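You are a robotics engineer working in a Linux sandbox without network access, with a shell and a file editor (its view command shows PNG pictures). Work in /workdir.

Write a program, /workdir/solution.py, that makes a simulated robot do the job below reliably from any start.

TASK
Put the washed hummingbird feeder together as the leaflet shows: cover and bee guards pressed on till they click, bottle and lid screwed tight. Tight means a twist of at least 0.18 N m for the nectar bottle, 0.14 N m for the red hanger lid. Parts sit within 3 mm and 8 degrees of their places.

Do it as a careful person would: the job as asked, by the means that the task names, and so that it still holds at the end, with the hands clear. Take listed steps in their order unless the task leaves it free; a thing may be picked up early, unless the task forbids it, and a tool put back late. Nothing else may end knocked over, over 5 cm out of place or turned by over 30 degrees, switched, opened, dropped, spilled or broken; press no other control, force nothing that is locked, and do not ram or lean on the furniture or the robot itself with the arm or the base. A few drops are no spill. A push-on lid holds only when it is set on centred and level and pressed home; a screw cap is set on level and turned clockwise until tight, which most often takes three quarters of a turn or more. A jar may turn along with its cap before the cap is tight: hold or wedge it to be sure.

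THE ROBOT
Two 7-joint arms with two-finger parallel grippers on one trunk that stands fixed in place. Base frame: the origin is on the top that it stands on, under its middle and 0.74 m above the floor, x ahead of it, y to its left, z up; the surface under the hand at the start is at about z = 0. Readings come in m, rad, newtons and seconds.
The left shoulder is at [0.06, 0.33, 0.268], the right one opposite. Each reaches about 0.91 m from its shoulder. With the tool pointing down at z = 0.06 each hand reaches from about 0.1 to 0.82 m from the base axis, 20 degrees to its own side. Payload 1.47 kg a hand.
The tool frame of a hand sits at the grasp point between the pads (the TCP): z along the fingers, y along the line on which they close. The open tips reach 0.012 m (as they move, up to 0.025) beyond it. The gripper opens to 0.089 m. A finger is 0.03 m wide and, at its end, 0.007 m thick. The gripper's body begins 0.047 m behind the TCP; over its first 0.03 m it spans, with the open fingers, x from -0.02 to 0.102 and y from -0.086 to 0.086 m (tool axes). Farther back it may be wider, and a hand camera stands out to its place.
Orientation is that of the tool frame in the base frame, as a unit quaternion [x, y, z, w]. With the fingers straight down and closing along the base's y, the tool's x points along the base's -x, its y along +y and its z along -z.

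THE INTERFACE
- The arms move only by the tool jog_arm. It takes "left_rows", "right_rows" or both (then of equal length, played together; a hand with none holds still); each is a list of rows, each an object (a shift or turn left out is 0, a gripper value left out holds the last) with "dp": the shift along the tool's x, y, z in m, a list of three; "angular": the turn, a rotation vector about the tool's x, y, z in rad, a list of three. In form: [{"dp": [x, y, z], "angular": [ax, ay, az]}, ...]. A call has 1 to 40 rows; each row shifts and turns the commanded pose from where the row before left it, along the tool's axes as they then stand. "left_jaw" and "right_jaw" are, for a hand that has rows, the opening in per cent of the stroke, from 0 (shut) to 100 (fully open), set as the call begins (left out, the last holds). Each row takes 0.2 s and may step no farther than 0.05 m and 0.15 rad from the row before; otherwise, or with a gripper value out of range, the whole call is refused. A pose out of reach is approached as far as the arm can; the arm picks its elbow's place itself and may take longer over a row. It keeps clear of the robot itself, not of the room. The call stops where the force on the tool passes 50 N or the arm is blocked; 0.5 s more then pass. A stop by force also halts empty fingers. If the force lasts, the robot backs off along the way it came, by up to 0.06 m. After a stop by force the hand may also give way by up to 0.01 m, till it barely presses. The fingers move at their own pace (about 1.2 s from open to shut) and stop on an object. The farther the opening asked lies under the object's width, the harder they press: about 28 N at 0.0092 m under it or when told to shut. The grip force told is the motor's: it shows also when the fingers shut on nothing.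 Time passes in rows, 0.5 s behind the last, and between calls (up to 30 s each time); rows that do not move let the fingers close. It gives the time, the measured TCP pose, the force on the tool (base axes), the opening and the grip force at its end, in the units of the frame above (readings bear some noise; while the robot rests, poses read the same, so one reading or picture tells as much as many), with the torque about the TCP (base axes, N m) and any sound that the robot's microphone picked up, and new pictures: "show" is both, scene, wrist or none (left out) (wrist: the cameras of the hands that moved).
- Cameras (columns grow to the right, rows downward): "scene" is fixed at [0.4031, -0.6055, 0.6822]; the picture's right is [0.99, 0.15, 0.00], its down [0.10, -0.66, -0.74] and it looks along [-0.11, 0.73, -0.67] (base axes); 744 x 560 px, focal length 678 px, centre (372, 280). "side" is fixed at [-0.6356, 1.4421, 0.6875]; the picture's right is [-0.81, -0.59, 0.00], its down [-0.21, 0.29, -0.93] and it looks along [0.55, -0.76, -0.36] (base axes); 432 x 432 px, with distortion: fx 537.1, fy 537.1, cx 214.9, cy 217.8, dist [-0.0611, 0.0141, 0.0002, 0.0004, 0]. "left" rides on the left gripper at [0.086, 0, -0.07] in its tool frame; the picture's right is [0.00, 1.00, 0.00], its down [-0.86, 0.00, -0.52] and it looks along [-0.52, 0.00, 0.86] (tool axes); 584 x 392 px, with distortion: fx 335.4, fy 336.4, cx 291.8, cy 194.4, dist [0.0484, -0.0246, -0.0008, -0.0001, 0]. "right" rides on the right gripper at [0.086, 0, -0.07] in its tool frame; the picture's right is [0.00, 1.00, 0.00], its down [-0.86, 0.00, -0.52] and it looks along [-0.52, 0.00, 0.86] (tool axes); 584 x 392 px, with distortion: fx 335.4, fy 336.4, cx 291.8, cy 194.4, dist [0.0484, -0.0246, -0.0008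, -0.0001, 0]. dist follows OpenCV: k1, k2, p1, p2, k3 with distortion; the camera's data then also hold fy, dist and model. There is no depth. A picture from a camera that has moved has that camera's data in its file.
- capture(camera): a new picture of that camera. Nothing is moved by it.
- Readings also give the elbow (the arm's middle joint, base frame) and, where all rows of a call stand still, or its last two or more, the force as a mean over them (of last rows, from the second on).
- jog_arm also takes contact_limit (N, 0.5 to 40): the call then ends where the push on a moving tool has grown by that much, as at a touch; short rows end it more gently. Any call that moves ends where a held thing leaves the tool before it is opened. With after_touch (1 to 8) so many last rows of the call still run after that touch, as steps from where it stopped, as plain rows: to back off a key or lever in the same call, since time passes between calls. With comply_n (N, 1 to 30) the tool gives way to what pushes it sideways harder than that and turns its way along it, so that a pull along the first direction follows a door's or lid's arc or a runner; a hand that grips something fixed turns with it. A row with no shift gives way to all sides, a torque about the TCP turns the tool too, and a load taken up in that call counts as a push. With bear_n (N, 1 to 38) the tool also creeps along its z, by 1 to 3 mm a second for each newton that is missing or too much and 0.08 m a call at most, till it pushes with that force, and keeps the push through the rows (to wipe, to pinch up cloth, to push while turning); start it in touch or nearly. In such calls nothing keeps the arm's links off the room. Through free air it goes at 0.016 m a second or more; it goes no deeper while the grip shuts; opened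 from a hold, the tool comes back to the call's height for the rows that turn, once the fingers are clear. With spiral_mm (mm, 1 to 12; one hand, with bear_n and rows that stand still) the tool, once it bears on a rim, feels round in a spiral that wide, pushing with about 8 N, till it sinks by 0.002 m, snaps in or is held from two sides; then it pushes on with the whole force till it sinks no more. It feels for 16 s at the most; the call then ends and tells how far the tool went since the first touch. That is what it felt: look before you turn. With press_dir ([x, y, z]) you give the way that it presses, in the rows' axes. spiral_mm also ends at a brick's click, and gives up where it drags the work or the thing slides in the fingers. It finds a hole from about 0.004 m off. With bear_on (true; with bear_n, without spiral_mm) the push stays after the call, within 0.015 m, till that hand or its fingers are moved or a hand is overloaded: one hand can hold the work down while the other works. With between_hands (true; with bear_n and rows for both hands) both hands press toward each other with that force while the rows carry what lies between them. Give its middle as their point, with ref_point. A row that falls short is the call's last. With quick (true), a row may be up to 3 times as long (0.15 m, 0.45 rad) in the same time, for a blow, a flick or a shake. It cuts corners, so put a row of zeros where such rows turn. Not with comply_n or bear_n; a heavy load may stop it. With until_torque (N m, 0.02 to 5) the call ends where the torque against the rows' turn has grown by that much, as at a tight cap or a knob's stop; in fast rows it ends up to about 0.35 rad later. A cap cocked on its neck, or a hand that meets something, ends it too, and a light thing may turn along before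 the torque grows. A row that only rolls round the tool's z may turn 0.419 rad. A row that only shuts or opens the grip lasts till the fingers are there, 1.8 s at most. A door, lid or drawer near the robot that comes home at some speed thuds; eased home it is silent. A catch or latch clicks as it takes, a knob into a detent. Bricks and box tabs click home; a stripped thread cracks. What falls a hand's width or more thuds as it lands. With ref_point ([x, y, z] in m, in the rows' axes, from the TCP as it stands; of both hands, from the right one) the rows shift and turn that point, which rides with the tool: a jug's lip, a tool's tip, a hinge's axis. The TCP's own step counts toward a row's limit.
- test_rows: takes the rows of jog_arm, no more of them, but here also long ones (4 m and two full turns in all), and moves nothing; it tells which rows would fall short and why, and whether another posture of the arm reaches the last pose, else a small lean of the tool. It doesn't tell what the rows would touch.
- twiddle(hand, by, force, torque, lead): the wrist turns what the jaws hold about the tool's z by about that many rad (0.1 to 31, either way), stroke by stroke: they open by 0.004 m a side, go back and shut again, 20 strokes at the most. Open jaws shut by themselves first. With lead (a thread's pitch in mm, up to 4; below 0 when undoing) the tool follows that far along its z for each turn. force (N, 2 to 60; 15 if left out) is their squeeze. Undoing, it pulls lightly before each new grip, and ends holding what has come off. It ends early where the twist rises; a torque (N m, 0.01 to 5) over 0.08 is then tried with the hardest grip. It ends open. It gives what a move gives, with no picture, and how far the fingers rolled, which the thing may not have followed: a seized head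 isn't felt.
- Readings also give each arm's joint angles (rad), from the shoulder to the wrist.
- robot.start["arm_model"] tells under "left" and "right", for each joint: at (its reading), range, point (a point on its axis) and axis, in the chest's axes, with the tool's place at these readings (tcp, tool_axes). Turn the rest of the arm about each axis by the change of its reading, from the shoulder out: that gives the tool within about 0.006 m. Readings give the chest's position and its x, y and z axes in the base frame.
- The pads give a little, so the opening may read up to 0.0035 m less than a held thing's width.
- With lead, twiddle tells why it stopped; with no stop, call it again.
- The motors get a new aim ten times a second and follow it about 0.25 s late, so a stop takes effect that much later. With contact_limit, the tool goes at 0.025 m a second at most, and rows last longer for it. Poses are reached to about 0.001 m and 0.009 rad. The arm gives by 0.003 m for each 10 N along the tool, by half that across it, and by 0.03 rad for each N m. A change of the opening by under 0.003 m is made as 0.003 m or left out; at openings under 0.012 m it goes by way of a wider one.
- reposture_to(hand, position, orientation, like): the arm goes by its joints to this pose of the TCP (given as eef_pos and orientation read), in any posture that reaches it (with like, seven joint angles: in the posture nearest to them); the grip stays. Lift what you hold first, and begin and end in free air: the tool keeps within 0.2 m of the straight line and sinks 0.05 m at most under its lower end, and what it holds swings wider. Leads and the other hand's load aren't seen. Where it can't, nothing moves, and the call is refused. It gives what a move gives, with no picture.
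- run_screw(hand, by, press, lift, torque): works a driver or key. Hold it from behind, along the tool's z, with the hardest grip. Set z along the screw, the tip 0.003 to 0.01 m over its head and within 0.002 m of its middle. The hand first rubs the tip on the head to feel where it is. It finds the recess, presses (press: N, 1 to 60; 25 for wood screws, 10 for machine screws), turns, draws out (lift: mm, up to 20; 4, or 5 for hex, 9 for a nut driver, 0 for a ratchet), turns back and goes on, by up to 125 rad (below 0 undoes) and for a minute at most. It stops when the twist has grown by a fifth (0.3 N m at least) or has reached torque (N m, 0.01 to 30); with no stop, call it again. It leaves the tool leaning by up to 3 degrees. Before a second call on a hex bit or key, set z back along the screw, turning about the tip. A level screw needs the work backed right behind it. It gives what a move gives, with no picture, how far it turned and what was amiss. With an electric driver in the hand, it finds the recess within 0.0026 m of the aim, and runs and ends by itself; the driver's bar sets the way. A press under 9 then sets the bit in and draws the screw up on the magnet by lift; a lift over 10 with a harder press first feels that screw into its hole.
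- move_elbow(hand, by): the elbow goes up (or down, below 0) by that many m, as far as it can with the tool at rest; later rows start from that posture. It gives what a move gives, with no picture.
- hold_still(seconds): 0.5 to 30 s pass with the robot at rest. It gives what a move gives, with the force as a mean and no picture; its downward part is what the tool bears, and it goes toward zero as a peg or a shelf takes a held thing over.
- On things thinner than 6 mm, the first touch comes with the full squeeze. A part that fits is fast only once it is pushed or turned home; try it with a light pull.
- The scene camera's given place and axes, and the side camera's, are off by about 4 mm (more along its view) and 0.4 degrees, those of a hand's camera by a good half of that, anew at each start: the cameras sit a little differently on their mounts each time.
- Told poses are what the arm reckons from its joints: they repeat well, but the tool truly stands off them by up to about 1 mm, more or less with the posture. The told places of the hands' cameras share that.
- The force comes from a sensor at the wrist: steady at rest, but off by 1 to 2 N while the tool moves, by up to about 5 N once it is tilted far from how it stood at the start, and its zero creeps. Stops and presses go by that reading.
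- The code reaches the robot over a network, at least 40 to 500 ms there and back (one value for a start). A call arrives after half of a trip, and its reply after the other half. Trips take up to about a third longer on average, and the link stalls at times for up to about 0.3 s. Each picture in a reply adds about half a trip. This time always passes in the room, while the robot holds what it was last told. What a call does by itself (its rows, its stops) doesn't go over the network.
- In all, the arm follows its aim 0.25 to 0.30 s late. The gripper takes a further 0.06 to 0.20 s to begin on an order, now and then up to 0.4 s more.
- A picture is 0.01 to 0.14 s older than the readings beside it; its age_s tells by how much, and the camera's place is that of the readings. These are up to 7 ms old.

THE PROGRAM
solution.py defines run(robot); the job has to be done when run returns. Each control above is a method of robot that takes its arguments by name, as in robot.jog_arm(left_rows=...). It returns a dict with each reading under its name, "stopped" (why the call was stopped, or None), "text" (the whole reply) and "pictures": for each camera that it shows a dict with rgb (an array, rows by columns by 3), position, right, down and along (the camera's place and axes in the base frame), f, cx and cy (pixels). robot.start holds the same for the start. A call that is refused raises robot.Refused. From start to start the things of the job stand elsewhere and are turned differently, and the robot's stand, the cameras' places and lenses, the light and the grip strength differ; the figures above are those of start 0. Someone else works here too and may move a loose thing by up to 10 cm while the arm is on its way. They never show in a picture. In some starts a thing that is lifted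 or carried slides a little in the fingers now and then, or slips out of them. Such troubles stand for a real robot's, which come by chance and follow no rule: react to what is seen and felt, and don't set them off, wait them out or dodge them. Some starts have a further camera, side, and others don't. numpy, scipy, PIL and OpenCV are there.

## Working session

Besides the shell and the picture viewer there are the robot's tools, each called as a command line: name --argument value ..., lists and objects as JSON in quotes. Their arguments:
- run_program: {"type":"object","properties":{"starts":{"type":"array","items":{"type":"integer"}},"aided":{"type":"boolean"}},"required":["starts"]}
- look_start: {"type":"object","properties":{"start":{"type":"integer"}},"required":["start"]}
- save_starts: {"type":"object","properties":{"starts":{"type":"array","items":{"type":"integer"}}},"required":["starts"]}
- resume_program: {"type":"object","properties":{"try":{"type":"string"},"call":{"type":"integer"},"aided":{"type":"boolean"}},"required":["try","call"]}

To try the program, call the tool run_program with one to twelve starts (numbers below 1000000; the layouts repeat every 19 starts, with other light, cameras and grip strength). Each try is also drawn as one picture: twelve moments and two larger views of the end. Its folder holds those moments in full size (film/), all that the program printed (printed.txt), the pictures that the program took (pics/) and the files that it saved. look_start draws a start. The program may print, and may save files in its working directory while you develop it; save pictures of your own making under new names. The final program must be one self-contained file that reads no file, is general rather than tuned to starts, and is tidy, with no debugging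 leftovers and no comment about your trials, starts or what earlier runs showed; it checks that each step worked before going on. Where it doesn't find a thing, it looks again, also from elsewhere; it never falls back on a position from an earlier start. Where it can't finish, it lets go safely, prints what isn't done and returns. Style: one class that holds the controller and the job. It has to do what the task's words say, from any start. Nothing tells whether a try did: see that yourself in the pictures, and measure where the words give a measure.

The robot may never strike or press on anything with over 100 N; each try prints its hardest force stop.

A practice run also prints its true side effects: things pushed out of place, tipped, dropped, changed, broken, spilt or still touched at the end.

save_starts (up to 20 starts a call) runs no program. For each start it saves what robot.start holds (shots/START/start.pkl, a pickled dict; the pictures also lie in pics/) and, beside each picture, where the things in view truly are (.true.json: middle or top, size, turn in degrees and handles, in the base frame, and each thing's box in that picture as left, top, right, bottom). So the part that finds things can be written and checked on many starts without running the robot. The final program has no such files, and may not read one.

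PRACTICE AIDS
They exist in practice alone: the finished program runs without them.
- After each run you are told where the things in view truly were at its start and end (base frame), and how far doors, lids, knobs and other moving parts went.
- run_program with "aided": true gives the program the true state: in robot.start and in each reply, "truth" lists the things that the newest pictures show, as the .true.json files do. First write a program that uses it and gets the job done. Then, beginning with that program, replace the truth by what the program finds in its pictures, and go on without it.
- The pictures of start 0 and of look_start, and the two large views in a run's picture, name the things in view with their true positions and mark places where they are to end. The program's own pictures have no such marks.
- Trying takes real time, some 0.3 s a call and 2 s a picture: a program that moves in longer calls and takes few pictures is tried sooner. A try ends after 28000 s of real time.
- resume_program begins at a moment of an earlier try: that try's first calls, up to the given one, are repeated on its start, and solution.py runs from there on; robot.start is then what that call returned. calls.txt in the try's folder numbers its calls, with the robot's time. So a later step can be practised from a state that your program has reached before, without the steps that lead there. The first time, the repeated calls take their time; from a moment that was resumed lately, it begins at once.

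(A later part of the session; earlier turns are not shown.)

```bash
cd /workdir && cat src/40_find*
```

```text
    # ---------------------------------------------------------- finding things

    def screen(self, view):
        """Mask what the robot, its loads and the leaflet hide of the table."""
        balls = [self.stand] + [self.robot_balls(hand) for hand in HANDS if hand != view.hand]
        circle = rings((1200, 0), points=10)
        for *centre, radius in np.vstack(balls):
            ray = centre - view.camera[0]
            facing = Rotation.align_vectors([ray], [UP])[0].as_matrix()
            if ray @ view.camera[1][:, 2] > 0.3 * np.linalg.norm(ray):
                self.hide(view, placed((centre, facing), circle * max(radius, 0.01)))
        for part in filter(None, self.held.values()):
            for piece in PERCH_PIECES if part.kind == "perch" else [bulk_points(part.kind)]:
                self.hide(view, placed(self.carried(part), piece))
        if self.leaflet is not None:
            foot = grid((-1.05, 1.05), (-1.1, 1), (0,)) * LEAFLET
            top = grid((-1.05, 1.05), (0.4,), (1.04,)) * LEAFLET
            corners = placed(self.leaflet, np.r_[foot, top])
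            self.hide(view, np.vstack([np.linspace(first, second, 12) for first in corners for second in corners]))
        return view

    def overhead(self, view, image, height, cell):
        """An image laid onto the map at this height, and the cells that it shows."""
        xs, ys = (np.arange(0, size, cell) + corner for corner, size in zip(MAP_CORNER, MAP_SIZE))
        points = np.stack(np.broadcast_arrays(xs[:, None], ys, height), axis=-1)
        pixels = np.nan_to_num(self.project(view, points), nan=-9.0).clip(-9, 9999).astype(np.float32)
        return (cv2.remap(image, pixels, None, cv2.INTER_LINEAR),
                cv2.remap(1 - view.hidden, pixels, None, cv2.INTER_NEAREST) > 0)

    def find_leaflet(self, views):
        """The leaflet's pose by its red drawings on white paper, and the votes for it."""
        cell, spots = 0.008, on_sheet(RED_SPOTS + BLANK_SPOTS)
        layers = [0] * len(spots)
        for view in views:
            rgb = cv2.GaussianBlur(view.rgb, (0, 0), 1)
            logs = np.log(rgb + 8)
            span = view.focal[0] * 0.01 / max(np.linalg.norm(view.camera[0] - [0.5, 0, 0.1]), 0.4)
            red = cv2.GaussianBlur(np.clip((logs[..., 0] - logs[..., 1:].max(axis=2) - 0.2) / 0.3, 0, 1), (0, 0), span)
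            blue = logs[..., 2] - np.median(logs[..., 2])
            pale = np.clip(2.5 - np.ptp(logs, axis=2) / 0.15, 0, 1) * np.clip(blue / 0.4 + 0.5, 0, 1)
            drawn = np.minimum(np.sqrt(red) * cv2.GaussianBlur(pale, (0, 0), 3 * span) / 0.35, 1)
            for index, spot in enumerate(spots):
                image, bias = (drawn, 0.3) if index < len(RED_SPOTS) else (pale * (1 - red) ** 2, 0.8)
                laid, shown = self.overhead(view, image, spot[2], cell)
                layers[index] = layers[index] + (laid - bias) * shown
        most, pose = -np.inf, None
        for yaw in np.arange(0, 360, 2) * DEGREE:
            votes = sum(np.roll(layer, np.round(-spot[:2] / cell).astype(int), (0, 1))
                        for layer, spot in zip(layers, spots @ turn(yaw * UP).T))
            peak = np.unravel_index(np.argmax(votes), votes.shape)
            if votes[peak] > most:
                most, pose = votes[peak], (np.r_[MAP_CORNER + cell * np.array(peak), 0], turn(yaw * UP))
        return pose, most

    def refine_leaflet(self, view):
        sheet = on_sheet(list(product(np.linspace(-210, 210, 9), np.linspace(0, 300, 7))))
        found = self.match(view, view.rgb[..., 2], lambda at: self.contour(view, placed(at, sheet))[:2],
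                           self.leaflet, [0.004, 0.004, 0, 0, 0, 0.04], 9, contrast=12)
        if found.quality * found.seen > 0.2:
            self.leaflet = found.pose

    def blobs(self, view, kinds):
        """Kinds and places of whatever has the colour and size of one of these kinds, the plainest first."""
        cell, plane = 0.0025, 0.012
        laid, shown = self.overhead(view, np.log(cv2.GaussianBlur(view.rgb, (0, 0), 0.8) + 8), plane, cell)
        shown = shown.astype(np.float32)
        radii = np.hypot(*np.mgrid[-35:36, -35:36]) * cell
        for kind in kinds:
            inner, outer, height, least = BLOBS[kind]
            tint, means, sure = laid @ np.float32(LOOKS[kind]["colour"]) * shown, [], shown > 0
            for low, high in (inner, outer):
                ring = np.float32((radii >= low) & (radii <= high))
                cover = cv2.filter2D(shown, -1, ring / ring.sum(), borderType=cv2.BORDER_CONSTANT)
                total = cv2.filter2D(tint, -1, ring / ring.sum(), borderType=cv2.BORDER_CONSTANT)
                means.append(total / np.maximum(cover, 0.1))
                sure &= cover > 0.5
            excess = (means[0] - means[1]) * sure
            peaks = np.argwhere((excess > least) & (excess == maximum_filter(excess, int(2 * outer[1] / cell))))
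            spots = np.c_[MAP_CORNER + cell * peaks, np.full(len(peaks), plane)]
            spots += (spots - view.camera[0]) * (plane - height) / (view.camera[0][2] - plane)
            reach = cdist(spots[:, :2], [self.shoulder(hand)[:2] for hand in HANDS]).min(axis=1)
            strengths = excess[tuple(peaks.T)] * (reach < 0.95) * (self.from_leaflet(spots) > -0.02)
            for index in np.argsort(-strengths)[:COUNT[kind] + 4]:
                if strengths[index] > 0:
                    yield kind, spots[index] * [1, 1, 0]

    def rail(self, view):
        """The match of the perch's green rail, by which the feeder shows whatever is on it."""
        cell, logs = 0.0025, np.log(cv2.GaussianBlur(view.rgb, (0, 0), 0.8) + 8)
        green = np.clip((logs[..., 1] - logs[..., ::2].mean(axis=2)) / 0.25, 0, 1)
        laid, shown = self.overhead(view, green, 0.006, cell)
        beside = np.abs(np.hypot(*np.mgrid[-40:41, -40:41]) * cell - 0.0824)
        votes = cv2.filter2D(laid * shown, -1, np.float32((beside < 0.003) - 0.5 * (np.abs(beside - 0.011) < 0.003)))
        peak = np.unravel_index(np.argmax(votes), votes.shape)
        return self.fit(view, "rail", (np.r_[MAP_CORNER + cell * np.array(peak), 0], np.eye(3)), 0.004)

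    def fit_unturned(self, view, kind, spot):
        """Match a part near a spot, however it is turned; one that was lost may also have toppled."""
        def merit(found):
            return found.quality + 0.6 * self.darkness(view, kind, found.pose) - doubt * is_toppled(kind, found.pose)

        doubt = max(np.linalg.norm(spot - view.camera[0]) - 0.15, 0.05)
        within, matches = 0.003 + 0.1 * BULK[kind][0][0] + 0.005 * (kind == "bottle"), []
        for tilt in RESTS.get(kind, (0,))[:None if kind in self.missed else 1]:
            yaws = range(0, 360, 30) if tilt % 180 else (0, 24, 48) if kind == "flower" else (0,)
            poses = [resting(kind, spot, tipped(yaw * DEGREE, tilt * DEGREE)) for yaw in yaws]
            rough = sorted((self.fit(view, kind, pose, within) for pose in poses), key=merit)
            matches += rough[-1:] + [self.fit(view, kind, found.pose, within) for found in rough[-3:]]
        return max(matches, key=merit)

    def credible(self, view, kind, found):
        """Whether a match is good enough to be taken for a part."""
        if kind == "flower":
            return found.seen > 0.55 and found.quality > 0.7 and found.contrast > 35
        if kind == "guard":
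            pixels = self.project(view, placed(found.pose, rings((5.5, 7), points=12)))
            red, green, blue = (np.median(self.sample(view.rgb[..., channel], pixels)) for channel in range(3))
            if min(red, green) < 1.35 * blue or green < 0.5 * red:
                return False
        return found.seen > 0.5 and found.quality > (0.45 if kind in ("basin", "perch", "cover") else 0.56)

    @staticmethod
    def sure(part):
        return part.trust > 0.5 and part.blur < 0.008

    def lacks(self, kind):
        """Whether any part of this kind is not accounted for, or cannot be taken where it is."""
        return sum(part.kind == kind and (part.fitted or self.sure(part) and part.awkward < 2)
                   for part in self.parts) < COUNT[kind]

    def loose(self, kind):
        return [part for part in self.parts if part.kind == kind and not part.fitted]

    def fitted(self, kind):
        return [part for part in self.parts if part.kind == kind and part.fitted]

    def anchor(self):
        """The part by which the feeder is known: its uppermost large one."""
        return next((parts[0] for parts in map(self.fitted, ("cover", "perch", "basin")) if parts), None)

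    def feeder(self):
        """The feeder's pose: the middle of its underside, with x toward a port."""
        anchor = self.anchor()
        return anchor.pose[0] * [1, 1, 0], anchor.pose[1]

    def relocate(self, part, pose):
        """Note where a part is; the feeder moves as one."""
        motion = chained(pose, inverse(part.pose))
        for other in self.parts:
            if part.fitted and other.fitted:
                other.pose = chained(motion, other.pose)
        part.pose = pose

    def forget(self, part):
        self.missed[part.kind] = middle(self.carried(part), part.kind)
        self.parts.remove(part)
        self.held = {hand: None if load is part else load for hand, load in self.held.items()}

    def notice(self, view):
        """Bring the list of parts up to date with a picture; tell which loose ones it shows."""
        self.screen(view)
        anchor, sighted = self.anchor(), []
        built = [part for part in self.parts if part.fitted and self.fitted("perch")]
        if built:
            found = self.rail(view)
            if found.quality > 0.35 and found.seen > 0.25:
                found.pose = raised(found.pose, anchor.pose[0][2])
                self.enter(view, anchor.kind, found, anchor)
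        busy = Counter(part.kind for part in built + list(filter(None, self.held.values())))
        for kind, spot in self.blobs(self.without(view, built), [kind for kind in BLOBS if busy[kind] < COUNT[kind]]):
            if all(apart(spot, middle(part.pose, part.kind)) > 0.8 * BULK[part.kind][0][0] + 0.005
                   for part in built + sighted):
                found = self.fit_unturned(view, kind, spot)
                if self.credible(view, kind, found):
                    sighted.append(self.enter(view, kind, found, anchor if kind == "basin" else None))
        for part in list(self.parts):
            if part not in sighted and part not in self.held.values() and not part.fitted:
                found = self.fit(view, part.kind, part.pose, part.blur + self.blur(view, part.pose))
                if found.seen > 0.9 and found.quality < 0.3 and self.blur(view, part.pose) < 1.5 * part.blur + 0.006:
                    self.forget(part)
        return sighted

    @staticmethod
    def blur(view, pose):
        """How far off a place may be that this picture tells."""
        return 0.012 * np.linalg.norm(pose[0] - view.camera[0]) + (0 if view.hand else 0.005)

    def enter(self, view, kind, found, part=None):
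        """Enter a sighting in the list, as a known part's or a new one's."""
        blur, spot = self.blur(view, found.pose), middle(found.pose, kind)
        part = part or next((part for part in self.loose(kind) if part not in self.held.values() and apart(
            middle(part.pose, kind), spot) < 1.2 * BULK[kind][0][0] + part.blur + blur), None)
        if part is None:
            part = SimpleNamespace(number=next(self.numbers), kind=kind, pose=found.pose, fitted=False,
                                   blur=blur, trust=0.0, awkward=0, tight=False,
                                   grip=None, in_hand=None, gripped=None, load=0.0)
            self.parts.append(part)
        if blur <= 1.3 * part.blur or apart(middle(part.pose, kind), spot) > blur + part.blur:
            self.relocate(part, (found.pose[0], found.pose[1] if kind in RESTS else part.pose[1]))
            part.blur = blur
        part.trust = max(part.trust, found.quality - 10 * blur)
        return part

    def inspect(self, spot, turned=0.0):
        """Look at a spot from a hand high over it; give the picture, or None if no hand can take one."""
        options = []
        for hand, tilt, aside, distance in product(HANDS, (30, 15, 45, 0, 60), (0, 0.7, -0.7, 1.5, -1.5), (0.45, 0.33)):
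            rotation = heading(azimuth(spot - self.shoulder(hand)) + aside + turned, tilt * DEGREE)
            position = spot - distance * (rotation @ MOUNT[1])[:, 2] - rotation @ MOUNT[0]
            cost = abs(tilt - 30) / 100 + abs(aside) / 5 - distance + 2 * bool(self.held[hand])
            options.append((cost + apart(spot, self.shoulder(hand)), hand, [(position, rotation)]))
        plan = self.choose(self.plans(options, STROKE, margin=0.04))
        if plan is None:
            return None
        self.travel(plan)
        view = self.open_look(plan.hand)
        self.refine_leaflet(view)
        self.notice(view)
        return view

    def open_look(self, hand, pose=None):
        """Take a picture, with an empty hand wide open; its fingers then show how the camera sits."""
        if self.held[hand]:
            return self.look(hand, pose)
        if self.gap(hand) < STROKE - 0.003:
            self.jog(hand, gap=STROKE)
        view = self.look(hand, pose)
        self.adjust_mount(view)
        return view

    def adjust_mount(self, view):
        mount, quality = self.calibrate(view)
        known = self.calibrations[view.hand]
        known.append((quality, *mount[0], *turn_between(MOUNT[1], mount[1])))
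        best = np.median([entry[1:] for entry in known if entry[0] > max(known)[0] - 0.12], axis=0)
        self.mounts[view.hand] = best[:3], turn(best[3:]) @ MOUNT[1]
        view.camera = chained(view.tool, self.mounts[view.hand])

    def scene(self):
        return self.view(self.call("capture", camera="scene")["pictures"]["scene"])

    def search(self, done, near, within=2.0):
        """Look over the table, twice if need be, till something is done: first where a missing
        part seems to be, then outward from a spot."""
        if not done():
            self.notice(self.scene())
        for turned in (0.0, 1.2):
            spots = grid(np.arange(0, 0.95, 0.07), np.arange(-0.84, 0.85, 0.07), (0.01,))
            reach = cdist(spots[:, :2], [self.shoulder(hand)[:2] for hand in HANDS]).min(axis=1)
            spots = spots[(reach > 0.08) & (reach < 0.9) & (self.from_leaflet(spots) > 0.01)
                          & (np.linalg.norm(spots - near, axis=1) < within)]
            while len(spots) and not done():
                leads = [part.pose[0] for part in sorted(self.parts, key=lambda part: -part.trust)
                         if self.lacks(part.kind) and not self.sure(part) and cdist([part.pose[0]], spots).min() < 0.06]
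                first = leads[0] if leads else spots[np.argmin(np.linalg.norm(spots - near, axis=1))]
                distances = np.linalg.norm(spots - first, axis=1)
                view = self.inspect(first if leads else spots[distances < 0.18].mean(axis=0), turned)
                unseen = distances > 0.08
                if view is not None:
                    patches = self.project(view, spots[:, None] + rings((30, 0), points=4))
                    unseen &= ~self.shows(view, patches).all(axis=1)
                    if not done():
                        self.notice(self.scene())
                spots = spots[unseen]
        return done()

    def survey(self):
        """Find the leaflet, then the parts."""
        pictures = self.readings["pictures"]
        views = [self.view(pictures[name], name if name in HANDS else None)
                 for name in ("side", "scene", *HANDS) if name in pictures]
        for view in views[-2:]:
            self.adjust_mount(view)
        views = [self.screen(view) for view in views]
        pose, votes = self.find_leaflet(views)
        for hand in HANDS * 3:
            if votes > 9.5:
                break
            position, rotation = self.tool(hand)
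            roll = turn([0, 0, -1.3 * np.sign(self.joints(hand)[6] * self.forward(hand, self.joints(hand))[2][6] @ rotation[:, 2])])
            views.append(self.screen(self.look(hand, (np.r_[position[:2], 0.38], rotation @ roll))))
            pose, votes = self.find_leaflet(views)
        self.note_leaflet(pose)
        for view in views:
            self.refine_leaflet(view)
        for view in views["side" in pictures:]:
            self.notice(view)
        if self.search(lambda: not any(map(self.lacks, COUNT)), self.leaflet[0] / 2):
            self.parts = [part for kind, number in COUNT.items() for part in sorted(
                filter(self.sure, self.loose(kind)), key=lambda part: -part.trust)[:number]]
        self.tabletop += [part.pose[0] for part in filter(self.sure, self.parts)]
        self.tabletop += list(placed(self.leaflet, grid((-1, 1), (0,), (0,)) * LEAFLET))
```

```bash
cd /workdir && cat src/50_hold*
```

```text
    # ------------------------------------------------------ taking and putting

    def holder(self, part):
        return next((hand for hand in HANDS if self.held[hand] is part), None)

    def carried(self, part):
        """Where a part is now, be it in a hand or not."""
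        hand = self.holder(part)
        return chained(self.tool(hand), part.in_hand) if hand else part.pose

    def builders(self, spot, spare=0.0):
        """The hands that can do all the work on a feeder at this spot, or that much off it."""
        def able(hand):
            out = azimuth(spot - self.shoulder(hand))
            return 0.26 + spare < apart(spot, self.shoulder(hand)) < 0.65 - spare and all(
                self.postures(hand, [(spot + aside * level(out) + height * UP, heading(out))])
                for aside, height in ((-0.041 - spare, 0.06), (0.041 + spare, 0.13), (spare, 0.24)))

        return [hand for hand in HANDS if able(hand)]

    @staticmethod
    def grasps(kind, pose, purpose):
        """Tool poses that grip a part, each with a cost, in order to "fit" it to the feeder,
        to "right" it where it has toppled, or just to "move" it from an awkward place."""
        grip, own, foot = grip_for(kind, pose), azimuth(pose[1][:, 0]), azimuth(-pose[1][:, 2])
        if purpose == ("fit" if is_toppled(kind, pose) else "right"):
            return
        if kind == "bottle":
            fitting = purpose == "fit"
            ways = product((0,), (45, 38, 52), (0,)) if fitting else product((0, np.pi), (0, 20, 40, -20), (0, 15, -15))
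            for about, tilt, roll in ways:
                rotation = turn(roll * DEGREE * level(foot)) @ heading(foot + about, tilt * DEGREE)
                position = placed(pose, [0, 0, 0.08 if fitting else 0.068]) - 0.008 * rotation[:, 2]
                yield (abs(tilt - 45 * fitting) + 2 * abs(roll)) / 50, (position, rotation)
            return
        first, step = dict(cover=(own + np.pi / 4, 90), flower=(own + np.pi / 2, 36)).get(
            kind, (0, 7.5 if purpose == "move" else 15))
        if is_toppled(kind, pose):
            first, step = (0, 15) if pose[1][2, 2] < -0.9 else (foot, 360 if purpose == "right" else 180)
        tilts = dict(fit=(0,), right=(55,) if kind == "flower" else (55, 45), move=(0, 12, 22, 33, 45, 55))[purpose]
        aside = dict(perch=0.0577, basin=0.0545).get(kind, 0)
        for yaw, tilt, side in product(first + np.arange(0, 360, step) * DEGREE, tilts, (1, -1) if aside else (1,)):
            rotation, tips = heading(yaw, tilt * DEGREE), [0, 0, tip_depth(grip.width + 0.006 * (kind == "seal"))]
            spot = middle(pose, kind) * [1, 1, 0] + side * aside * rotation[:, 1] + grip.tips * UP
            if kind == "lid" and is_toppled(kind, pose):
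                spot, tips = middle(pose, kind), [0, 0, 0.008]
            elif tilt:
                tips[0] = -0.015
                spot -= 0.0024 / np.tan(2 * tilt * DEGREE) * level(yaw)
                spot[2] = 0.0012 if grip.tips < 0.003 else grip.tips
            yield abs(tilt - tilts[0]) / 50, (spot - rotation @ tips, rotation)

    def grasp_plans(self, part, hands, purpose, pose=None):
        """Plans for gripping a part; a grip that has been tried on it before ranks lower."""
        pose = pose or part.pose
        grip, options = grip_for(part.kind, pose), []
        for (cost, tool), hand in product(self.grasps(part.kind, pose, purpose), hands):
            cost += abs(apart(tool[0], self.shoulder(hand)) - 0.45) + 0.5 * apart(tool[0], self.tool(hand)[0])
            cost += 0.3 * sum(is_close(tool, tried, 0.01, 0.1) for tried in self.grips_tried)
            options.append((cost, hand, [stood_off(tool, grip.over), raised(tool, 0.02), tool]))
        return self.plans(options, grip.open, [part])

    def measure(self, view, part):
        """Measure a loose part in a near picture; tell how far it was off."""
        before = part.pose
        if part not in self.notice(view) and part not in self.parts:
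            raise Setback(f"the {part.kind} is no longer where it was")
        found = self.fit(view, part.kind, part.pose, 0.003)
        if found.quality < 0.35:
            self.forget(part)
            raise Setback(f"the {part.kind} does not show where it was")
        part.pose, part.blur = found.pose, self.blur(view, found.pose)
        if part.kind == "cover":
            marks = self.port_marks(view, part.pose)
            part.pose = marks.pose if marks else part.pose
        return apart(before[0], part.pose[0])

    def approach(self, part, hands, purpose):
        """Bring a hand over a part, till a look shows that it is well placed to grip it."""
        plan = self.choose(self.grasp_plans(part, hands, purpose))
        for _ in range(6):
            if plan is None:
                return None
            hand = plan.hand
            self.travel(plan)
            self.measure(self.open_look(hand, plan.poses[0]), part)
            plan = (self.choose(self.grasp_plans(part, [hand], purpose))
                    or self.choose(self.grasp_plans(part, hands, purpose)))
            if plan and plan.hand == hand and is_close(self.tool(hand), plan.poses[0], 0.018, 0.4):
                return plan
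        raise Setback(f"the hand does not get lined up with the {part.kind}")

    def pick(self, part, hands, purpose):
        """Take a loose part and lift it; tell whether any of these hands has a grip on it."""
        plan = self.approach(part, hands, purpose)
        if plan is None:
            return False
        hand, grip, hold = plan.hand, grip_for(part.kind, part.pose), chained(inverse(part.pose), plan.poses[-1])
        self.jog(hand, plan.poses[0], gap=grip.open)
        view = self.look(hand, raised(plan.poses[-1], BULK[part.kind][-1][2] + 0.012 if part.kind != "bottle" else 0.055), step=0.015)
        found = self.fit(view, part.kind, part.pose, 0.003)
        if found.quality < 0.3 or apart(found.pose[0], part.pose[0]) > 0.004:
            raise Setback(f"the {part.kind} has moved")
        part.pose = found.pose
        tool = chained(part.pose, hold)
        self.grips_tried.append(tool)
        self.align(hand, raised(tool, self.tool(hand)[0][2] - tool[0][2] - 0.008))
        if self.jog(hand, tool, step=0.004, still=2, contact_limit=6) and self.tool(hand)[0][2] > tool[0][2] + 0.002:
            raise Setback(f"the fingers met something on their way to the {part.kind}")
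        self.jog(hand, gap=grip.shut)
        view = self.look(hand)
        if abs(self.gap(hand) - grip.width) > min(0.003, 0.5 * grip.width):
            self.forget(part)
            raise Setback(f"the fingers did not get hold of the {part.kind}")
        part.in_hand = chained(inverse(view.tool), part.pose)
        if part.kind not in ("perch", "basin"):
            part.in_hand[0][1] = 0
        found = self.fit(view, part.kind, chained(view.tool, part.in_hand), 0.002)
        if found.quality > 0.5 and part.kind != "seal":
            part.in_hand = chained(inverse(view.tool), found.pose)
        self.held[hand], part.grip, part.gripped = part, grip, view
        self.jog(hand, raised(tool, 0.02), step=0.01)
        if not self.check_hold(self.look(hand, stood_off(tool, grip.over), step=0.015), part) and purpose == "fit":
            raise Setback(f"the {part.kind} has slid in the fingers")
        return True

    def sighted_hold(self, view, part):
        """How a large part sits in the fingers: as it was known to, unless a picture clearly shows otherwise."""
        def fit(pose):
            return self.fit(own, part.kind, pose, 0.003, spread)

        own = SimpleNamespace(**{**vars(view), "camera": chained(inverse(view.tool), view.camera)})
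        spread = [0.01, 0.0005, 0.01, 0.005, 0.15, 0.005] if part.kind == "bottle" else [0.003] * 3 + [0.05] * 3
        kept = self.fit(own, part.kind, part.in_hand, 0.001, [0.0001] * 3 + [0.001] * 3)
        best = near = fit(part.in_hand)
        for _ in range(3 * (part.kind == "bottle" or best.quality < 0.45)):
            slides = [(shift, turn([0, angle, 0])) for shift in grid((-0.004, 0.004), (0,), (-0.004, 0.004))
                      for angle in (-0.09, 0.09)]
            best = max([best] + [fit(chained(slide, best.pose)) for slide in slides], key=lambda found: found.quality)
        for found in (near, best):
            if found.quality > kept.quality + 0.12:
                kept = found
        return kept

    def steadiness(self, view, part):
        """How well a held part's edges lie where they lay when it was gripped, less how well they do elsewhere."""
        def ridges(picture):
            slopes = np.linalg.norm(np.gradient(cv2.GaussianBlur(np.sqrt(picture.rgb), (0, 0), 1), axis=0), axis=2)
            slopes = slopes / (slopes + 0.3)
            return slopes - cv2.blur(slopes, (1, 13))

        own = SimpleNamespace(**{**vars(view), "hidden": 0 * view.hidden})
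        self.hide(own, placed(self.carried(part), bulk_points(part.kind)))
        area, shifts = own.hidden > view.hidden, np.arange(-25, 26)
        before, now = ridges(part.gripped)[area], ridges(view)
        likeness = np.array([np.corrcoef(before, np.roll(now, shift, axis=0)[area])[0, 1] for shift in shifts])
        return likeness[np.abs(shifts) < 3].max() - likeness[np.abs(shifts) > 3].max()

    def check_hold(self, view, part):
        """See how a part now sits in the fingers; tell whether that is known well enough to fit it."""
        part.load = self.load(view.hand)
        if part.kind not in ("perch", "basin", "bottle"):
            return self.steadiness(view, part) > -0.05
        found = self.sighted_hold(view, part)
        if found.quality > 0.45:
            part.in_hand = found.pose
        return found.quality > 0.35

    def release(self, hand, gap):
        part, self.held[hand] = self.held[hand], None
        part.pose = chained(self.tool(hand), part.in_hand)
        self.jog(hand, gap=gap)

    def free_spots(self, part, radius):
        """Spots on the table, among the things on it, that have this much room round them."""
        spots = grid(np.arange(0.1, 0.8, 0.02), np.arange(-0.6, 0.6, 0.02), (0.004,))
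        spots = spots[Delaunay(np.array(self.tabletop)[:, :2]).find_simplex(spots[:, :2]) >= 0]
        stand = cdist(spots[:, :2], self.stand[self.stand[:, 2] < 0.15, :2]).min(axis=1)
        room = np.min([self.from_parts(spots, [part]), self.from_leaflet(spots) - 0.04, stand - 0.13], axis=0)
        if part.kind != "basin":
            room = np.minimum(room, np.linalg.norm(spots - self.feeder()[0], axis=1) - 0.09)
        return spots[room > radius] * [1, 1, 0]

    def over_spot(self, part, spot, rotation):
        """The tool pose in which a held part, turned so, or else the hand, is about to touch the table at a spot."""
        tool = chained(resting(part.kind, spot, rotation), inverse(part.in_hand))
        balls = self.hand_balls(tool, part.grip.width)
        return raised(tool, max(0, *(balls[:, 3] + 0.009 * (balls[:, 3] > 0.015) - balls[:, 2])))

    def put_down(self, part, spots, suits, righting=False):
        """Set a held part down as it lay, or else turned over, on the first of these spots that suits."""
        hand, grip, rotation = self.holder(part), part.grip, part.pose[1]
        if righting:
            rotation = turn(-RIGHTING[part.kind] * DEGREE * part.gripped.tool[1][:, 1]) @ rotation
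        for spot in spots:
            # A part that ends up on its side is best taken again with its underside facing away from the arm.
            out, options = level(azimuth(spot - self.shoulder(hand))), []
            for turned in (turn(yaw * UP) @ rotation for yaw in np.arange(0, 360, 30) * DEGREE):
                tool = self.over_spot(part, spot, turned)
                options.append((0.5 * turned[:, 2] @ out, hand, [raised(tool, grip.over), tool]))
            plan = self.choose(plan for plan in self.plans(options, grip.open, margin=0.008)
                               if suits(settled(part.kind, chained(plan.poses[-1], part.in_hand))))
            if plan:
                break
        else:
            raise Setback(f"there is no free spot for the {part.kind}")
        self.travel(plan)
        self.check_hold(self.look(hand, plan.poses[0]), part)
        self.jog(hand, raised(plan.poses[-1], 0.02), step=0.015)
        self.lower(hand, 0.024, 3)
        self.release(hand, grip.open)
        self.lift(hand, grip.over, step=0.015)
        part.pose, part.blur = settled(part.kind, part.pose), 0.007
        if righting:
            self.forget(part)

    def set_aside(self, part, righting=False):
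        """Put a held part where it can be taken well for what comes next."""
        def cost(spot):
            reach = min(max(abs(apart(spot, self.shoulder(hand)) - 0.46), 0.13) for hand in hands)
            return apart(spot, here) + 3 * reach + 2 * max(0.28 - spot[0], 0)

        def suits(pose):
            purpose = "right" if is_toppled(part.kind, pose) else "fit"
            return self.choose(islice(self.grasp_plans(part, hands, purpose, pose), 4))

        hands, here = self.builders(self.feeder()[0]) or HANDS, middle(self.carried(part), part.kind)
        radius = 0.06 if part.kind == "bottle" else 0.04 if righting else BULK[part.kind][0][0]
        spots = [spot for margin in (0.03, 0.012) for spot in sorted(self.free_spots(part, radius + margin), key=cost)[:40]]
        self.put_down(part, spots, suits, righting)

    def find(self, kind):
        """The likeliest loose part of a kind. Any that is missing is looked for, on the feeder too."""
        def complete():
            return not self.lacks(kind)

        near = self.missed.get(kind, self.leaflet[0])
        for diagonal in (0, 1) if self.fitted("cover") else ():
            if self.search(complete, near, 0.3 if apart(near, self.seat()) < 0.2 else 2.0):
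                break
            before = self.seat()
            self.shed(diagonal)
            near = (before + self.seat()) / 2
        self.search(complete, near)
        if not self.loose(kind):
            raise Setback(f"no {kind} is to be seen")
        site = self.seat() if self.anchor() else self.leaflet[0]
        return max(self.loose(kind), key=lambda part: (
            min(part.trust, 0.6) - 0.1 * apart(part.pose[0], site) - part.awkward))

    def fetch(self, kind):
        """Take a part of this kind so that it can be fitted; it may first have to be righted or moved."""
        for _ in range(8):
            part = self.find(kind)
            if self.pick(part, self.builders(self.feeder()[0]) or HANDS, "fit"):
                return part
            if self.pick(part, HANDS, "right"):
                self.set_aside(part, righting=True)
            elif self.pick(part, HANDS, "move"):
                self.set_aside(part)
            else:
                part.awkward += 1
                self.inspect(part.pose[0])
                raise Setback(f"the {kind} is out of reach")
        raise Setback(f"there is no room to grip the {kind}")
```

```bash
cd /workdir && cat src/60_steps* src/90_run*
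```

```text
    # ----------------------------------------------------------- the assembly

    def spokes(self, view, pose):
        """The perch's pose, turned so that x runs along a spoke."""
        angles = np.arange(-45, 45, 1.0) * DEGREE
        spokes = rings((66, 4), (70, 4), (74, 4), points=4)
        pixels = self.project(view, np.array([placed(pose, spokes @ turn(angle * UP).T) for angle in angles]))
        shown = self.shows(view, pixels)
        green = self.sample(view.rgb @ np.float32(GREEN), pixels)
        score = ((green - np.median(green[shown])) * shown).sum(axis=1)
        return pose[0], pose[1] @ turn(angles[np.argmax(np.convolve(score, [1, 2, 2, 2, 1], "same"))] * UP)

    def measure_feeder(self, view):
        """Measure the feeder in a near picture; tell whether it shows."""
        anchor = self.anchor()
        self.notice(view)
        if anchor.kind == "cover":
            bare = self.without(view, self.fitted("flower") + self.fitted("guard") + self.fitted("lid"))
            found = self.fit(bare, "cover", anchor.pose, 0.005)
        else:
            found = self.fit(view, "rim", self.feeder(), 0.005)
            found.pose = raised(found.pose, anchor.pose[0][2])
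        if found.quality < 0.35 or found.seen < 0.12:
            return False
        self.relocate(anchor, found.pose)
        anchor.blur = self.blur(view, found.pose)
        if anchor.kind == "cover":
            tops = PORTS + [0.007 * UP * self.taken("guard", port) for port in range(4)]
            marks = self.port_marks(view, anchor.pose, tops)
            if marks and apart(marks.pose[0], anchor.pose[0]) < 0.001 + 0.001 * (len(marks.marks) > 2):
                self.relocate(anchor, marks.pose)
        return True

    def find_feeder(self):
        """Look for the feeder, which is not where it was."""
        anchor = self.anchor()
        anchor.trust = 0.0
        if not self.search(lambda: anchor.trust > 0.3, anchor.pose[0]):
            raise Setback("the feeder is not to be seen")

    def seat(self, port=None):
        """The middle of the feeder, or of one of its ports, on the table's level."""
        return placed(self.feeder(), [0, 0, 0] if port is None else PORTS[port] * [1, 1, 0])

    def taken(self, kind, port):
        return any(apart(part.pose[0], self.seat(port)) < 0.01 for part in self.fitted(kind))

    def settings(self, part, port):
        """Tool poses that hold a part upright over its seat, on the table's level, with room for the fingers."""
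        own = azimuth(self.feeder()[1][:, 0])
        across = azimuth(inverse(part.in_hand)[1][:, 1]) - np.pi / 2
        if port is not None:
            yaws = own + port * np.pi / 2 - across + np.array([0, np.pi])
        elif part.kind in ("cover", "seal"):
            yaws = own + (np.pi / 4 - across) * (part.kind == "seal") + np.arange(4) * np.pi / 2
        else:
            yaws = np.arange(0, 360, 15) * DEGREE
        return [chained((self.seat(port), turn(yaw * UP)), inverse(part.in_hand)) for yaw in yaws]

    def bring(self, part, port):
        """Carry a held part to its seat on the feeder and line it up just above."""
        hand, seat, shown = self.holder(part), SEATS[part.kind], False
        feeder = [other for other in self.parts if other.fitted]
        for _ in range(7):
            # The camera looks almost level past the bottle; it sees the feeder only from farther back.
            back = 0.065 * (part.kind == "bottle" and not shown)
            options = [(0, hand, [(tool[0] + seat.over * UP - back * level(azimuth(tool[1][:, 2])), tool[1]),
                                  raised(tool, seat.entry), raised(tool, seat.stop)])
                       for tool in self.settings(part, port)]
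            plan = self.choose(self.plans(options, seat.open, feeder))
            if plan is None:
                raise Setback(f"the {hand} hand cannot bring the {part.kind} to its place")
            if shown and is_close(self.tool(hand), plan.poses[0], 0.008, 0.15):
                return self.align(hand, raised(plan.poses[1], 0.004))
            self.travel(plan)
            view = self.look(hand, plan.poses[0])
            if not self.check_hold(view, part):
                raise Setback(f"the {part.kind} has slid in the fingers")
            if back or part.kind != "bottle":
                shown = self.measure_feeder(view)
            if not shown:
                self.find_feeder()
        raise Setback(f"the {part.kind} does not get lined up with its place")

    def height(self, part):
        return self.carried(part)[0][2]

    def is_fast(self, hand, part):
        """Try a part with a light pull; if the feeder comes up with it, that is set down again."""
        self.lift(hand, 0.02, step=0.004, still=6)
        if self.load(hand) < part.load + 0.7:
            return False
        self.lower(hand, 0.025, 4)
        return True

    def sink(self, part):
        """Lower a held part into its seat; if it catches above that, let it feel its way in."""
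        hand, seat = self.holder(part), SEATS[part.kind]
        for feeling in (None, None, dict(bear_n=5), dict(bear_n=8, spiral_mm=3)):
            if feeling:
                self.jog(hand, still=8, press_dir=(-UP @ self.tool(hand)[1]).tolist(), **feeling)
            if self.height(part) > seat.stop + seat.play:
                self.lower(hand, self.height(part) - seat.stop + 0.003, 2.5)
            if self.height(part) <= seat.stop + seat.play:
                return
        if not self.is_fast(hand, part):
            raise Setback(f"the {part.kind} does not go into its place")

    def press(self, hand, part):
        """Grip a seated part anew, higher up, and press it down harder and harder, till it has clicked and stays so."""
        grip, seat = part.grip, SEATS[part.kind]
        height = seat.stop + grip.tips + 0.002 + tip_depth(grip.width)
        for rounds in count():
            position, rotation = self.tool(hand)
            hold = np.r_[position[:2], height], heading(azimuth(rotation[:, 0]))
            self.jog(hand, gap=seat.open)
            if self.clicked:
                return
            self.jog(hand, raised(hold, 0.014), step=0.015)
            self.align(hand, raised(hold, 0.002))
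            self.jog(hand, hold, still=1)
            self.take_hold(hand, part)
            if rounds == 4:
                break
            for force in PRESSES[part.kind]:
                if not self.clicked:
                    self.jog(hand, still=8, bear_n=force)
        part.in_hand = chained(inverse(hold), (np.r_[position[:2], seat.stop], part.pose[1]))
        if not self.is_fast(hand, part):
            self.held[hand], part.fitted = part, False
            raise Setback(f"the {part.kind} does not click")
        self.jog(hand, gap=seat.open)

    def attach(self, part, port):
        """Note that a part has become one of the feeder."""
        part.pose = self.seat(port) + SEATS[part.kind].home * UP, turn(azimuth(part.pose[1][:, 0]) * UP)
        part.fitted = True

    def site_basin(self):
        """See that the basin stands where the feeder can be built, and move it if not."""
        def cost(spot):
            return (apart(spot, basin.pose[0]) - 10 * min(self.from_parts(spot[None])[0], 0.115)
                    + sum(max(abs(apart(spot, self.shoulder(hand)) - 0.47), 0.12) for hand in HANDS))

        basin = self.find("basin")
        if self.from_parts(basin.pose[0][None], [basin])[0] < 0.096 or not self.builders(basin.pose[0], 0.03):
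            if not self.pick(basin, HANDS, "fit") and not self.pick(basin, HANDS, "move"):
                raise Setback("the basin is out of reach")
            spots = sorted(self.free_spots(basin, 0.095), key=cost)
            self.put_down(basin, (spot for spot in spots if self.builders(spot, 0.04)), lambda pose: True)
        basin.fitted = True

    def shedding(self, diagonal):
        """Plans that take the feeder by its socket, between the ports, carry it to a free spot and
        tip it to either side. Once the bottle is on, it is taken by that and only carried."""
        feeder, tall = [part for part in self.parts if part.fitted], bool(self.fitted("bottle"))
        height = SCREWS["bottle"].stroke if tall else SOCKET.tips + tip_depth(SOCKET.width)
        here, own = self.seat(), azimuth(self.feeder()[1][:, 0]) + (diagonal + 0.5) * np.pi / 2
        spots = sorted(self.free_spots(self.anchor(), 0.1), key=lambda spot: apart(spot, here))
        for spot in [*islice((spot for spot in spots[::3] if self.builders(spot, 0.03)), 8), here]:
            options = []
            for hand, flip, yaw in product(HANDS, (0, np.pi), np.arange(0, 360, 45) * DEGREE):
                start, end = (here + height * UP, heading(own + flip)), (spot + height * UP, heading(yaw))
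                poses = [raised(start, 0.1), start, *((position + 0.08 * UP, heading(angle)) for position, angle in zip(
                    np.linspace(start[0], end[0], 3), own + flip + np.linspace(0, wrapped(yaw - own - flip), 3)))]
                for angle in [0] if tall else np.array([0, 1, 2, 3, 2, 1, 0, -1, -2, -3, -2, -1, 0]) * TIPPING / 3:
                    pivot = spot + BULK["perch"][0][0] * np.sign(angle) * end[1][:, 1]
                    rotation = turn(angle * np.cross(UP, end[1][:, 1]))
                    poses.append(chained((pivot + 0.006 * UP, rotation), (end[0] - pivot, end[1])))
                options.append((abs(wrapped(yaw - own - flip)), hand, poses))
            yield from self.plans(options, 0.08 if tall else SOCKET.open, feeder)

    def shed(self, diagonal):
        """Free any part that has fallen onto the feeder or in behind its rail."""
        grip = GRIPS["bottle"] if self.fitted("bottle") else SOCKET
        plan = self.choose(self.shedding(diagonal))
        if plan is None:
            return
        hand, before, (over, hold, *way) = plan.hand, self.feeder(), plan.poses
        self.travel(plan)
        if not self.measure_feeder(self.open_look(hand, over)):
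            return self.find_feeder()
        hold = chained(self.feeder(), chained(inverse(before), hold))
        self.jog(hand, gap=grip.open)
        self.align(hand, raised(hold, 0.03))
        self.lower(hand, 0.03, 4)
        self.jog(hand, gap=0)
        for pose in way:
            if abs(self.gap(hand) - grip.width) > 0.003 or self.jog(hand, pose, step=0.015, swing=0.08, still=3):
                break
        else:
            self.lower(hand, 0.012, 4)
            shift = chained(way[-1], inverse(raised(hold, 0.006)))
            self.relocate(self.anchor(), chained(shift, self.anchor().pose))
        self.jog(hand, gap=grip.open)
        self.lift(hand, 0.1, step=0.015)
        if not self.measure_feeder(self.open_look(hand)):
            self.find_feeder()
        for part in self.parts:
            part.awkward = 0

    def pat(self, hand):
        """Press with the shut finger tips on the socket, so that a seal that leans in it lies down."""
        self.jog(hand, gap=0)
        yaw = azimuth(self.tool(hand)[1][:, 0])
        for turned in (0, -np.sign(self.joints(hand)[6]) * 1.0):
            self.jog(hand, (self.seat() + 0.1 * UP, heading(yaw + turned)))
            self.lower(hand, 0.03, 5)
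            self.lift(hand, 0.02)

    def is_seated(self, view, part):
        """Whether a picture shows a part in its place on the feeder."""
        shown = self.measure_feeder(view)
        if part.kind == "cover":
            return shown
        if part.kind == "perch":
            found = self.fit(view, "perch", part.pose, 0.005, [0.005] * 3 + [0.1, 0.1, 0])
            return found.quality > 0.4 and found.pose[1][2, 2] > np.cos(4 * DEGREE)
        if part.kind == "seal":
            top = placed(part.pose, rings((12.7, 6), points=24))
            pixels = self.project(view, top[np.argsort(cdist(top, [view.camera[0]])[:, 0])[12:]])
            red, green = (np.median(self.sample(view.rgb[..., channel], pixels)) + 8 for channel in (0, 1))
            return red < 1.9 * green
        found = max((self.fit(view, part.kind, (part.pose[0], turn(yaw * DEGREE * UP)), 0.003) for yaw in (0, 24, 48)),
                    key=lambda found: found.quality)
        return found.quality * found.seen > 0.4 and apart(found.pose[0], part.pose[0]) < 0.005

    def check_seat(self, hand, part):
        """Rise and see that a part sits in its place; one that is screwed is felt instead, as that is done."""
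        height = SEATS[part.kind].stop + inverse(part.in_hand)[0][2] + (0.09 if part.kind == "perch" else 0.07)
        self.lift(hand, height - self.tool(hand)[0][2], step=0.015)
        if part.kind in SCREWS:
            return
        for rise in (0, 0.03, 0.03):
            view = self.open_look(hand, raised(self.aim(hand), rise))
            if self.is_seated(view, part):
                if part.kind == "perch":
                    self.relocate(part, self.spokes(view, part.pose))
                return
        self.forget(part)
        raise Setback(f"the {part.kind} does not sit in its place")

    def fit_part(self, kind):
        """Fetch a part, set it in its place, and press it home if it is one that clicks."""
        part = self.fetch(kind)
        hand, self.clicked = self.holder(part), False
        port = next(port for port in range(4) if not self.taken(kind, port)) if COUNT[kind] == 4 else None
        try:
            self.bring(part, port)
            self.sink(part)
            if kind in SCREWS:
                self.lower(hand, 0.003, 5)
            self.release(hand, SEATS[kind].open)
            self.attach(part, port)
        except Setback:
            # A part that slips out right over its seat may well have dropped into it.
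            if part in self.parts or apart(self.missed[kind], self.seat(port)) > 0.015:
                raise
            self.parts.append(part)
            self.attach(part, port)
            if kind == "seal":
                self.pat(hand)
            self.jog(hand, gap=SEATS[kind].open)
            self.check_seat(hand, part)
            self.jog(hand, (np.r_[self.seat(port)[:2], self.tool(hand)[0][2]], self.tool(hand)[1]))
        if kind in PRESSES:
            self.press(hand, part)
        self.check_seat(hand, part)

    def over_feeder(self, heights):
        """A plan that brings an open hand upright over the feeder's middle, turned back as far as it can screw."""
        spot, feeder = self.seat(), [part for part in self.parts if part.fitted]
        options = []
        for hand in HANDS:
            yaws = azimuth(spot - self.shoulder(hand)) + np.arange(2.2, -2.3, -0.2)
            room = min(self.room(self.hand_balls((spot + heights[-1] * UP, heading(yaw)), 0.08), feeder) for yaw in yaws)
            if room > 0.01:
                options.append((apart(self.tool(hand)[0], spot), hand,
                                [(spot + height * UP, heading(yaws[0])) for height in heights]))
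        plan = self.choose(self.plans(options, 0.08, feeder))
        if plan is None:
            raise Setback("no hand has room to turn over the feeder")
        return plan

    def roll(self, hand, angle, step, **options):
        """Turn a tool about its own axis, clockwise as it looks; tell why it stopped, or None."""
        number = int(abs(angle) / step) + 1
        self.aims.pop(hand, None)
        return self.call("jog_arm", **{hand + "_rows": [dict(angular=[0, 0, angle / number])] * number}, **options)["stopped"]

    def turn_back(self, hand, angle):
        """Open the fingers and turn them back round what they held."""
        position = self.tool(hand)[0]
        self.jog(hand, gap=0.075)
        self.roll(hand, -angle, 0.4)
        self.jog(hand, (position, heading(azimuth(self.tool(hand)[1][:, 0]))), still=1)

    def take_hold(self, hand, part):
        self.jog(hand, gap=0)
        if abs(self.gap(hand) - GRIPS[part.kind].width) > 0.004:
            self.forget(part)
            raise Setback(f"the {part.kind} is not in its place")

    def screw_in(self, hand, part):
        """Turn a part, stroke by stroke, till it meets its seat; the palm then feels that it is all the way down."""
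        screw = SCREWS[part.kind]
        for _ in range(12):
            self.take_hold(hand, part)
            before = self.joints(hand)[6]
            stopped = self.roll(hand, STROKE_TURN, 0.148, bear_n=8, until_torque=0.07)
            self.turn_back(hand, abs(self.joints(hand)[6] - before))
            if stopped:
                self.lower(hand, self.tool(hand)[0][2] - screw.palm + 0.005, 3)
                if self.tool(hand)[0][2] < screw.palm + 0.0025:
                    return
                self.lift(hand, screw.stroke - self.tool(hand)[0][2])
                self.roll(hand, STROKE_TURN, 0.4)
                self.take_hold(hand, part)
                self.roll(hand, -STROKE_TURN, 0.148, bear_n=5)
        raise Setback(f"the {part.kind} does not screw in")

    def screw(self, part):
        """Screw a part in, then tighten it while pressing the feeder to the table so that that stays."""
        screw = SCREWS[part.kind]
        plan = self.over_feeder((0.24, screw.stroke, screw.palm))
        hand = plan.hand
        self.travel(plan)
        if not self.measure_feeder(self.open_look(hand, plan.poses[0])):
            self.find_feeder()
            raise Setback("the feeder was not where it had been")
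        self.align(hand, (self.seat() + (screw.stroke + 0.035) * UP, plan.poses[0][1]))
        self.lower(hand, self.tool(hand)[0][2] - screw.stroke, 5)
        self.screw_in(hand, part)
        self.lift(hand, max(screw.firm - self.tool(hand)[0][2], 0))
        self.take_hold(hand, part)
        for twist in screw.twists:
            self.jog(hand, still=8, bear_n=screw.push, bear_on=True)
            part.tight = bool(self.roll(hand, 0.7, 0.02, bear_n=screw.push, until_torque=twist))
            self.jog(hand, still=5)
        self.jog(hand, gap=0.08)
        self.lift(hand, 0.24 - self.tool(hand)[0][2], step=0.015)
        self.measure_feeder(self.open_look(hand))
        if not part.tight:
            raise Setback(f"the {part.kind} has not become tight")

    # ------------------------------------------------------------------ the job

    def recover(self):
        """After a setback: rise clear of the work, and put down what a hand still holds."""
        for hand in HANDS:
            part = self.held[hand]
            if not part and self.gap(hand) < 0.07:
                self.jog(hand, gap=self.gap(hand) + 0.012)
            balls = self.robot_balls(hand)[12:]
            if min(self.room(balls), *(balls[:, 2] - balls[:, 3])) < 0.03:
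                self.lift(hand, 0.06, step=0.015)
            if part:
                self.set_aside(part)

    def give_up(self):
        """Let go safely: on a free spot if that can be done, or else on whatever is below."""
        with suppress(Setback, self.robot.Refused):
            self.recover()
        for hand, part in self.held.items():
            if part:
                with suppress(Setback, self.robot.Refused):
                    self.lower(hand, self.tool(hand)[0][2], 3)
                self.release(hand, part.grip.open)
                self.lift(hand, 0.1, step=0.015)

    def steps_left(self):
        """The steps that are still to do, in the leaflet's order, as (name, action)."""
        steps = [("finding the parts", self.survey)] if self.leaflet is None else []
        for kind, number in COUNT.items():
            fitted = self.fitted(kind)
            action = self.site_basin if kind == "basin" else partial(self.fit_part, kind)
            steps += [(f"placing {kind} {index + 1} of {number}", action) for index in range(len(fitted), number)]
            if kind in SCREWS and not any(part.tight for part in fitted):
                steps.append((f"screwing the {kind} tight", partial(self.screw, *fitted)))
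        return steps

    def run(self):
        setbacks, troubled = Counter(), False
        while (steps := self.steps_left()) and setbacks[steps[0][0]] < self.TRIES:
            name, action = steps[0]
            try:
                if troubled:
                    self.recover()
                action()
                troubled = False
            except (Setback, self.robot.Refused) as trouble:
                self.report(f"Setback in {name}: {trouble}")
                setbacks[name] += 1
                troubled = True
        if steps:
            self.give_up()
        self.report("Not done: " + ", ".join(name for name, _ in steps) if steps else "The feeder is put together.")

    def report(self, text):
        print(text)
def run(robot):
    FeederJob(robot).run()
```

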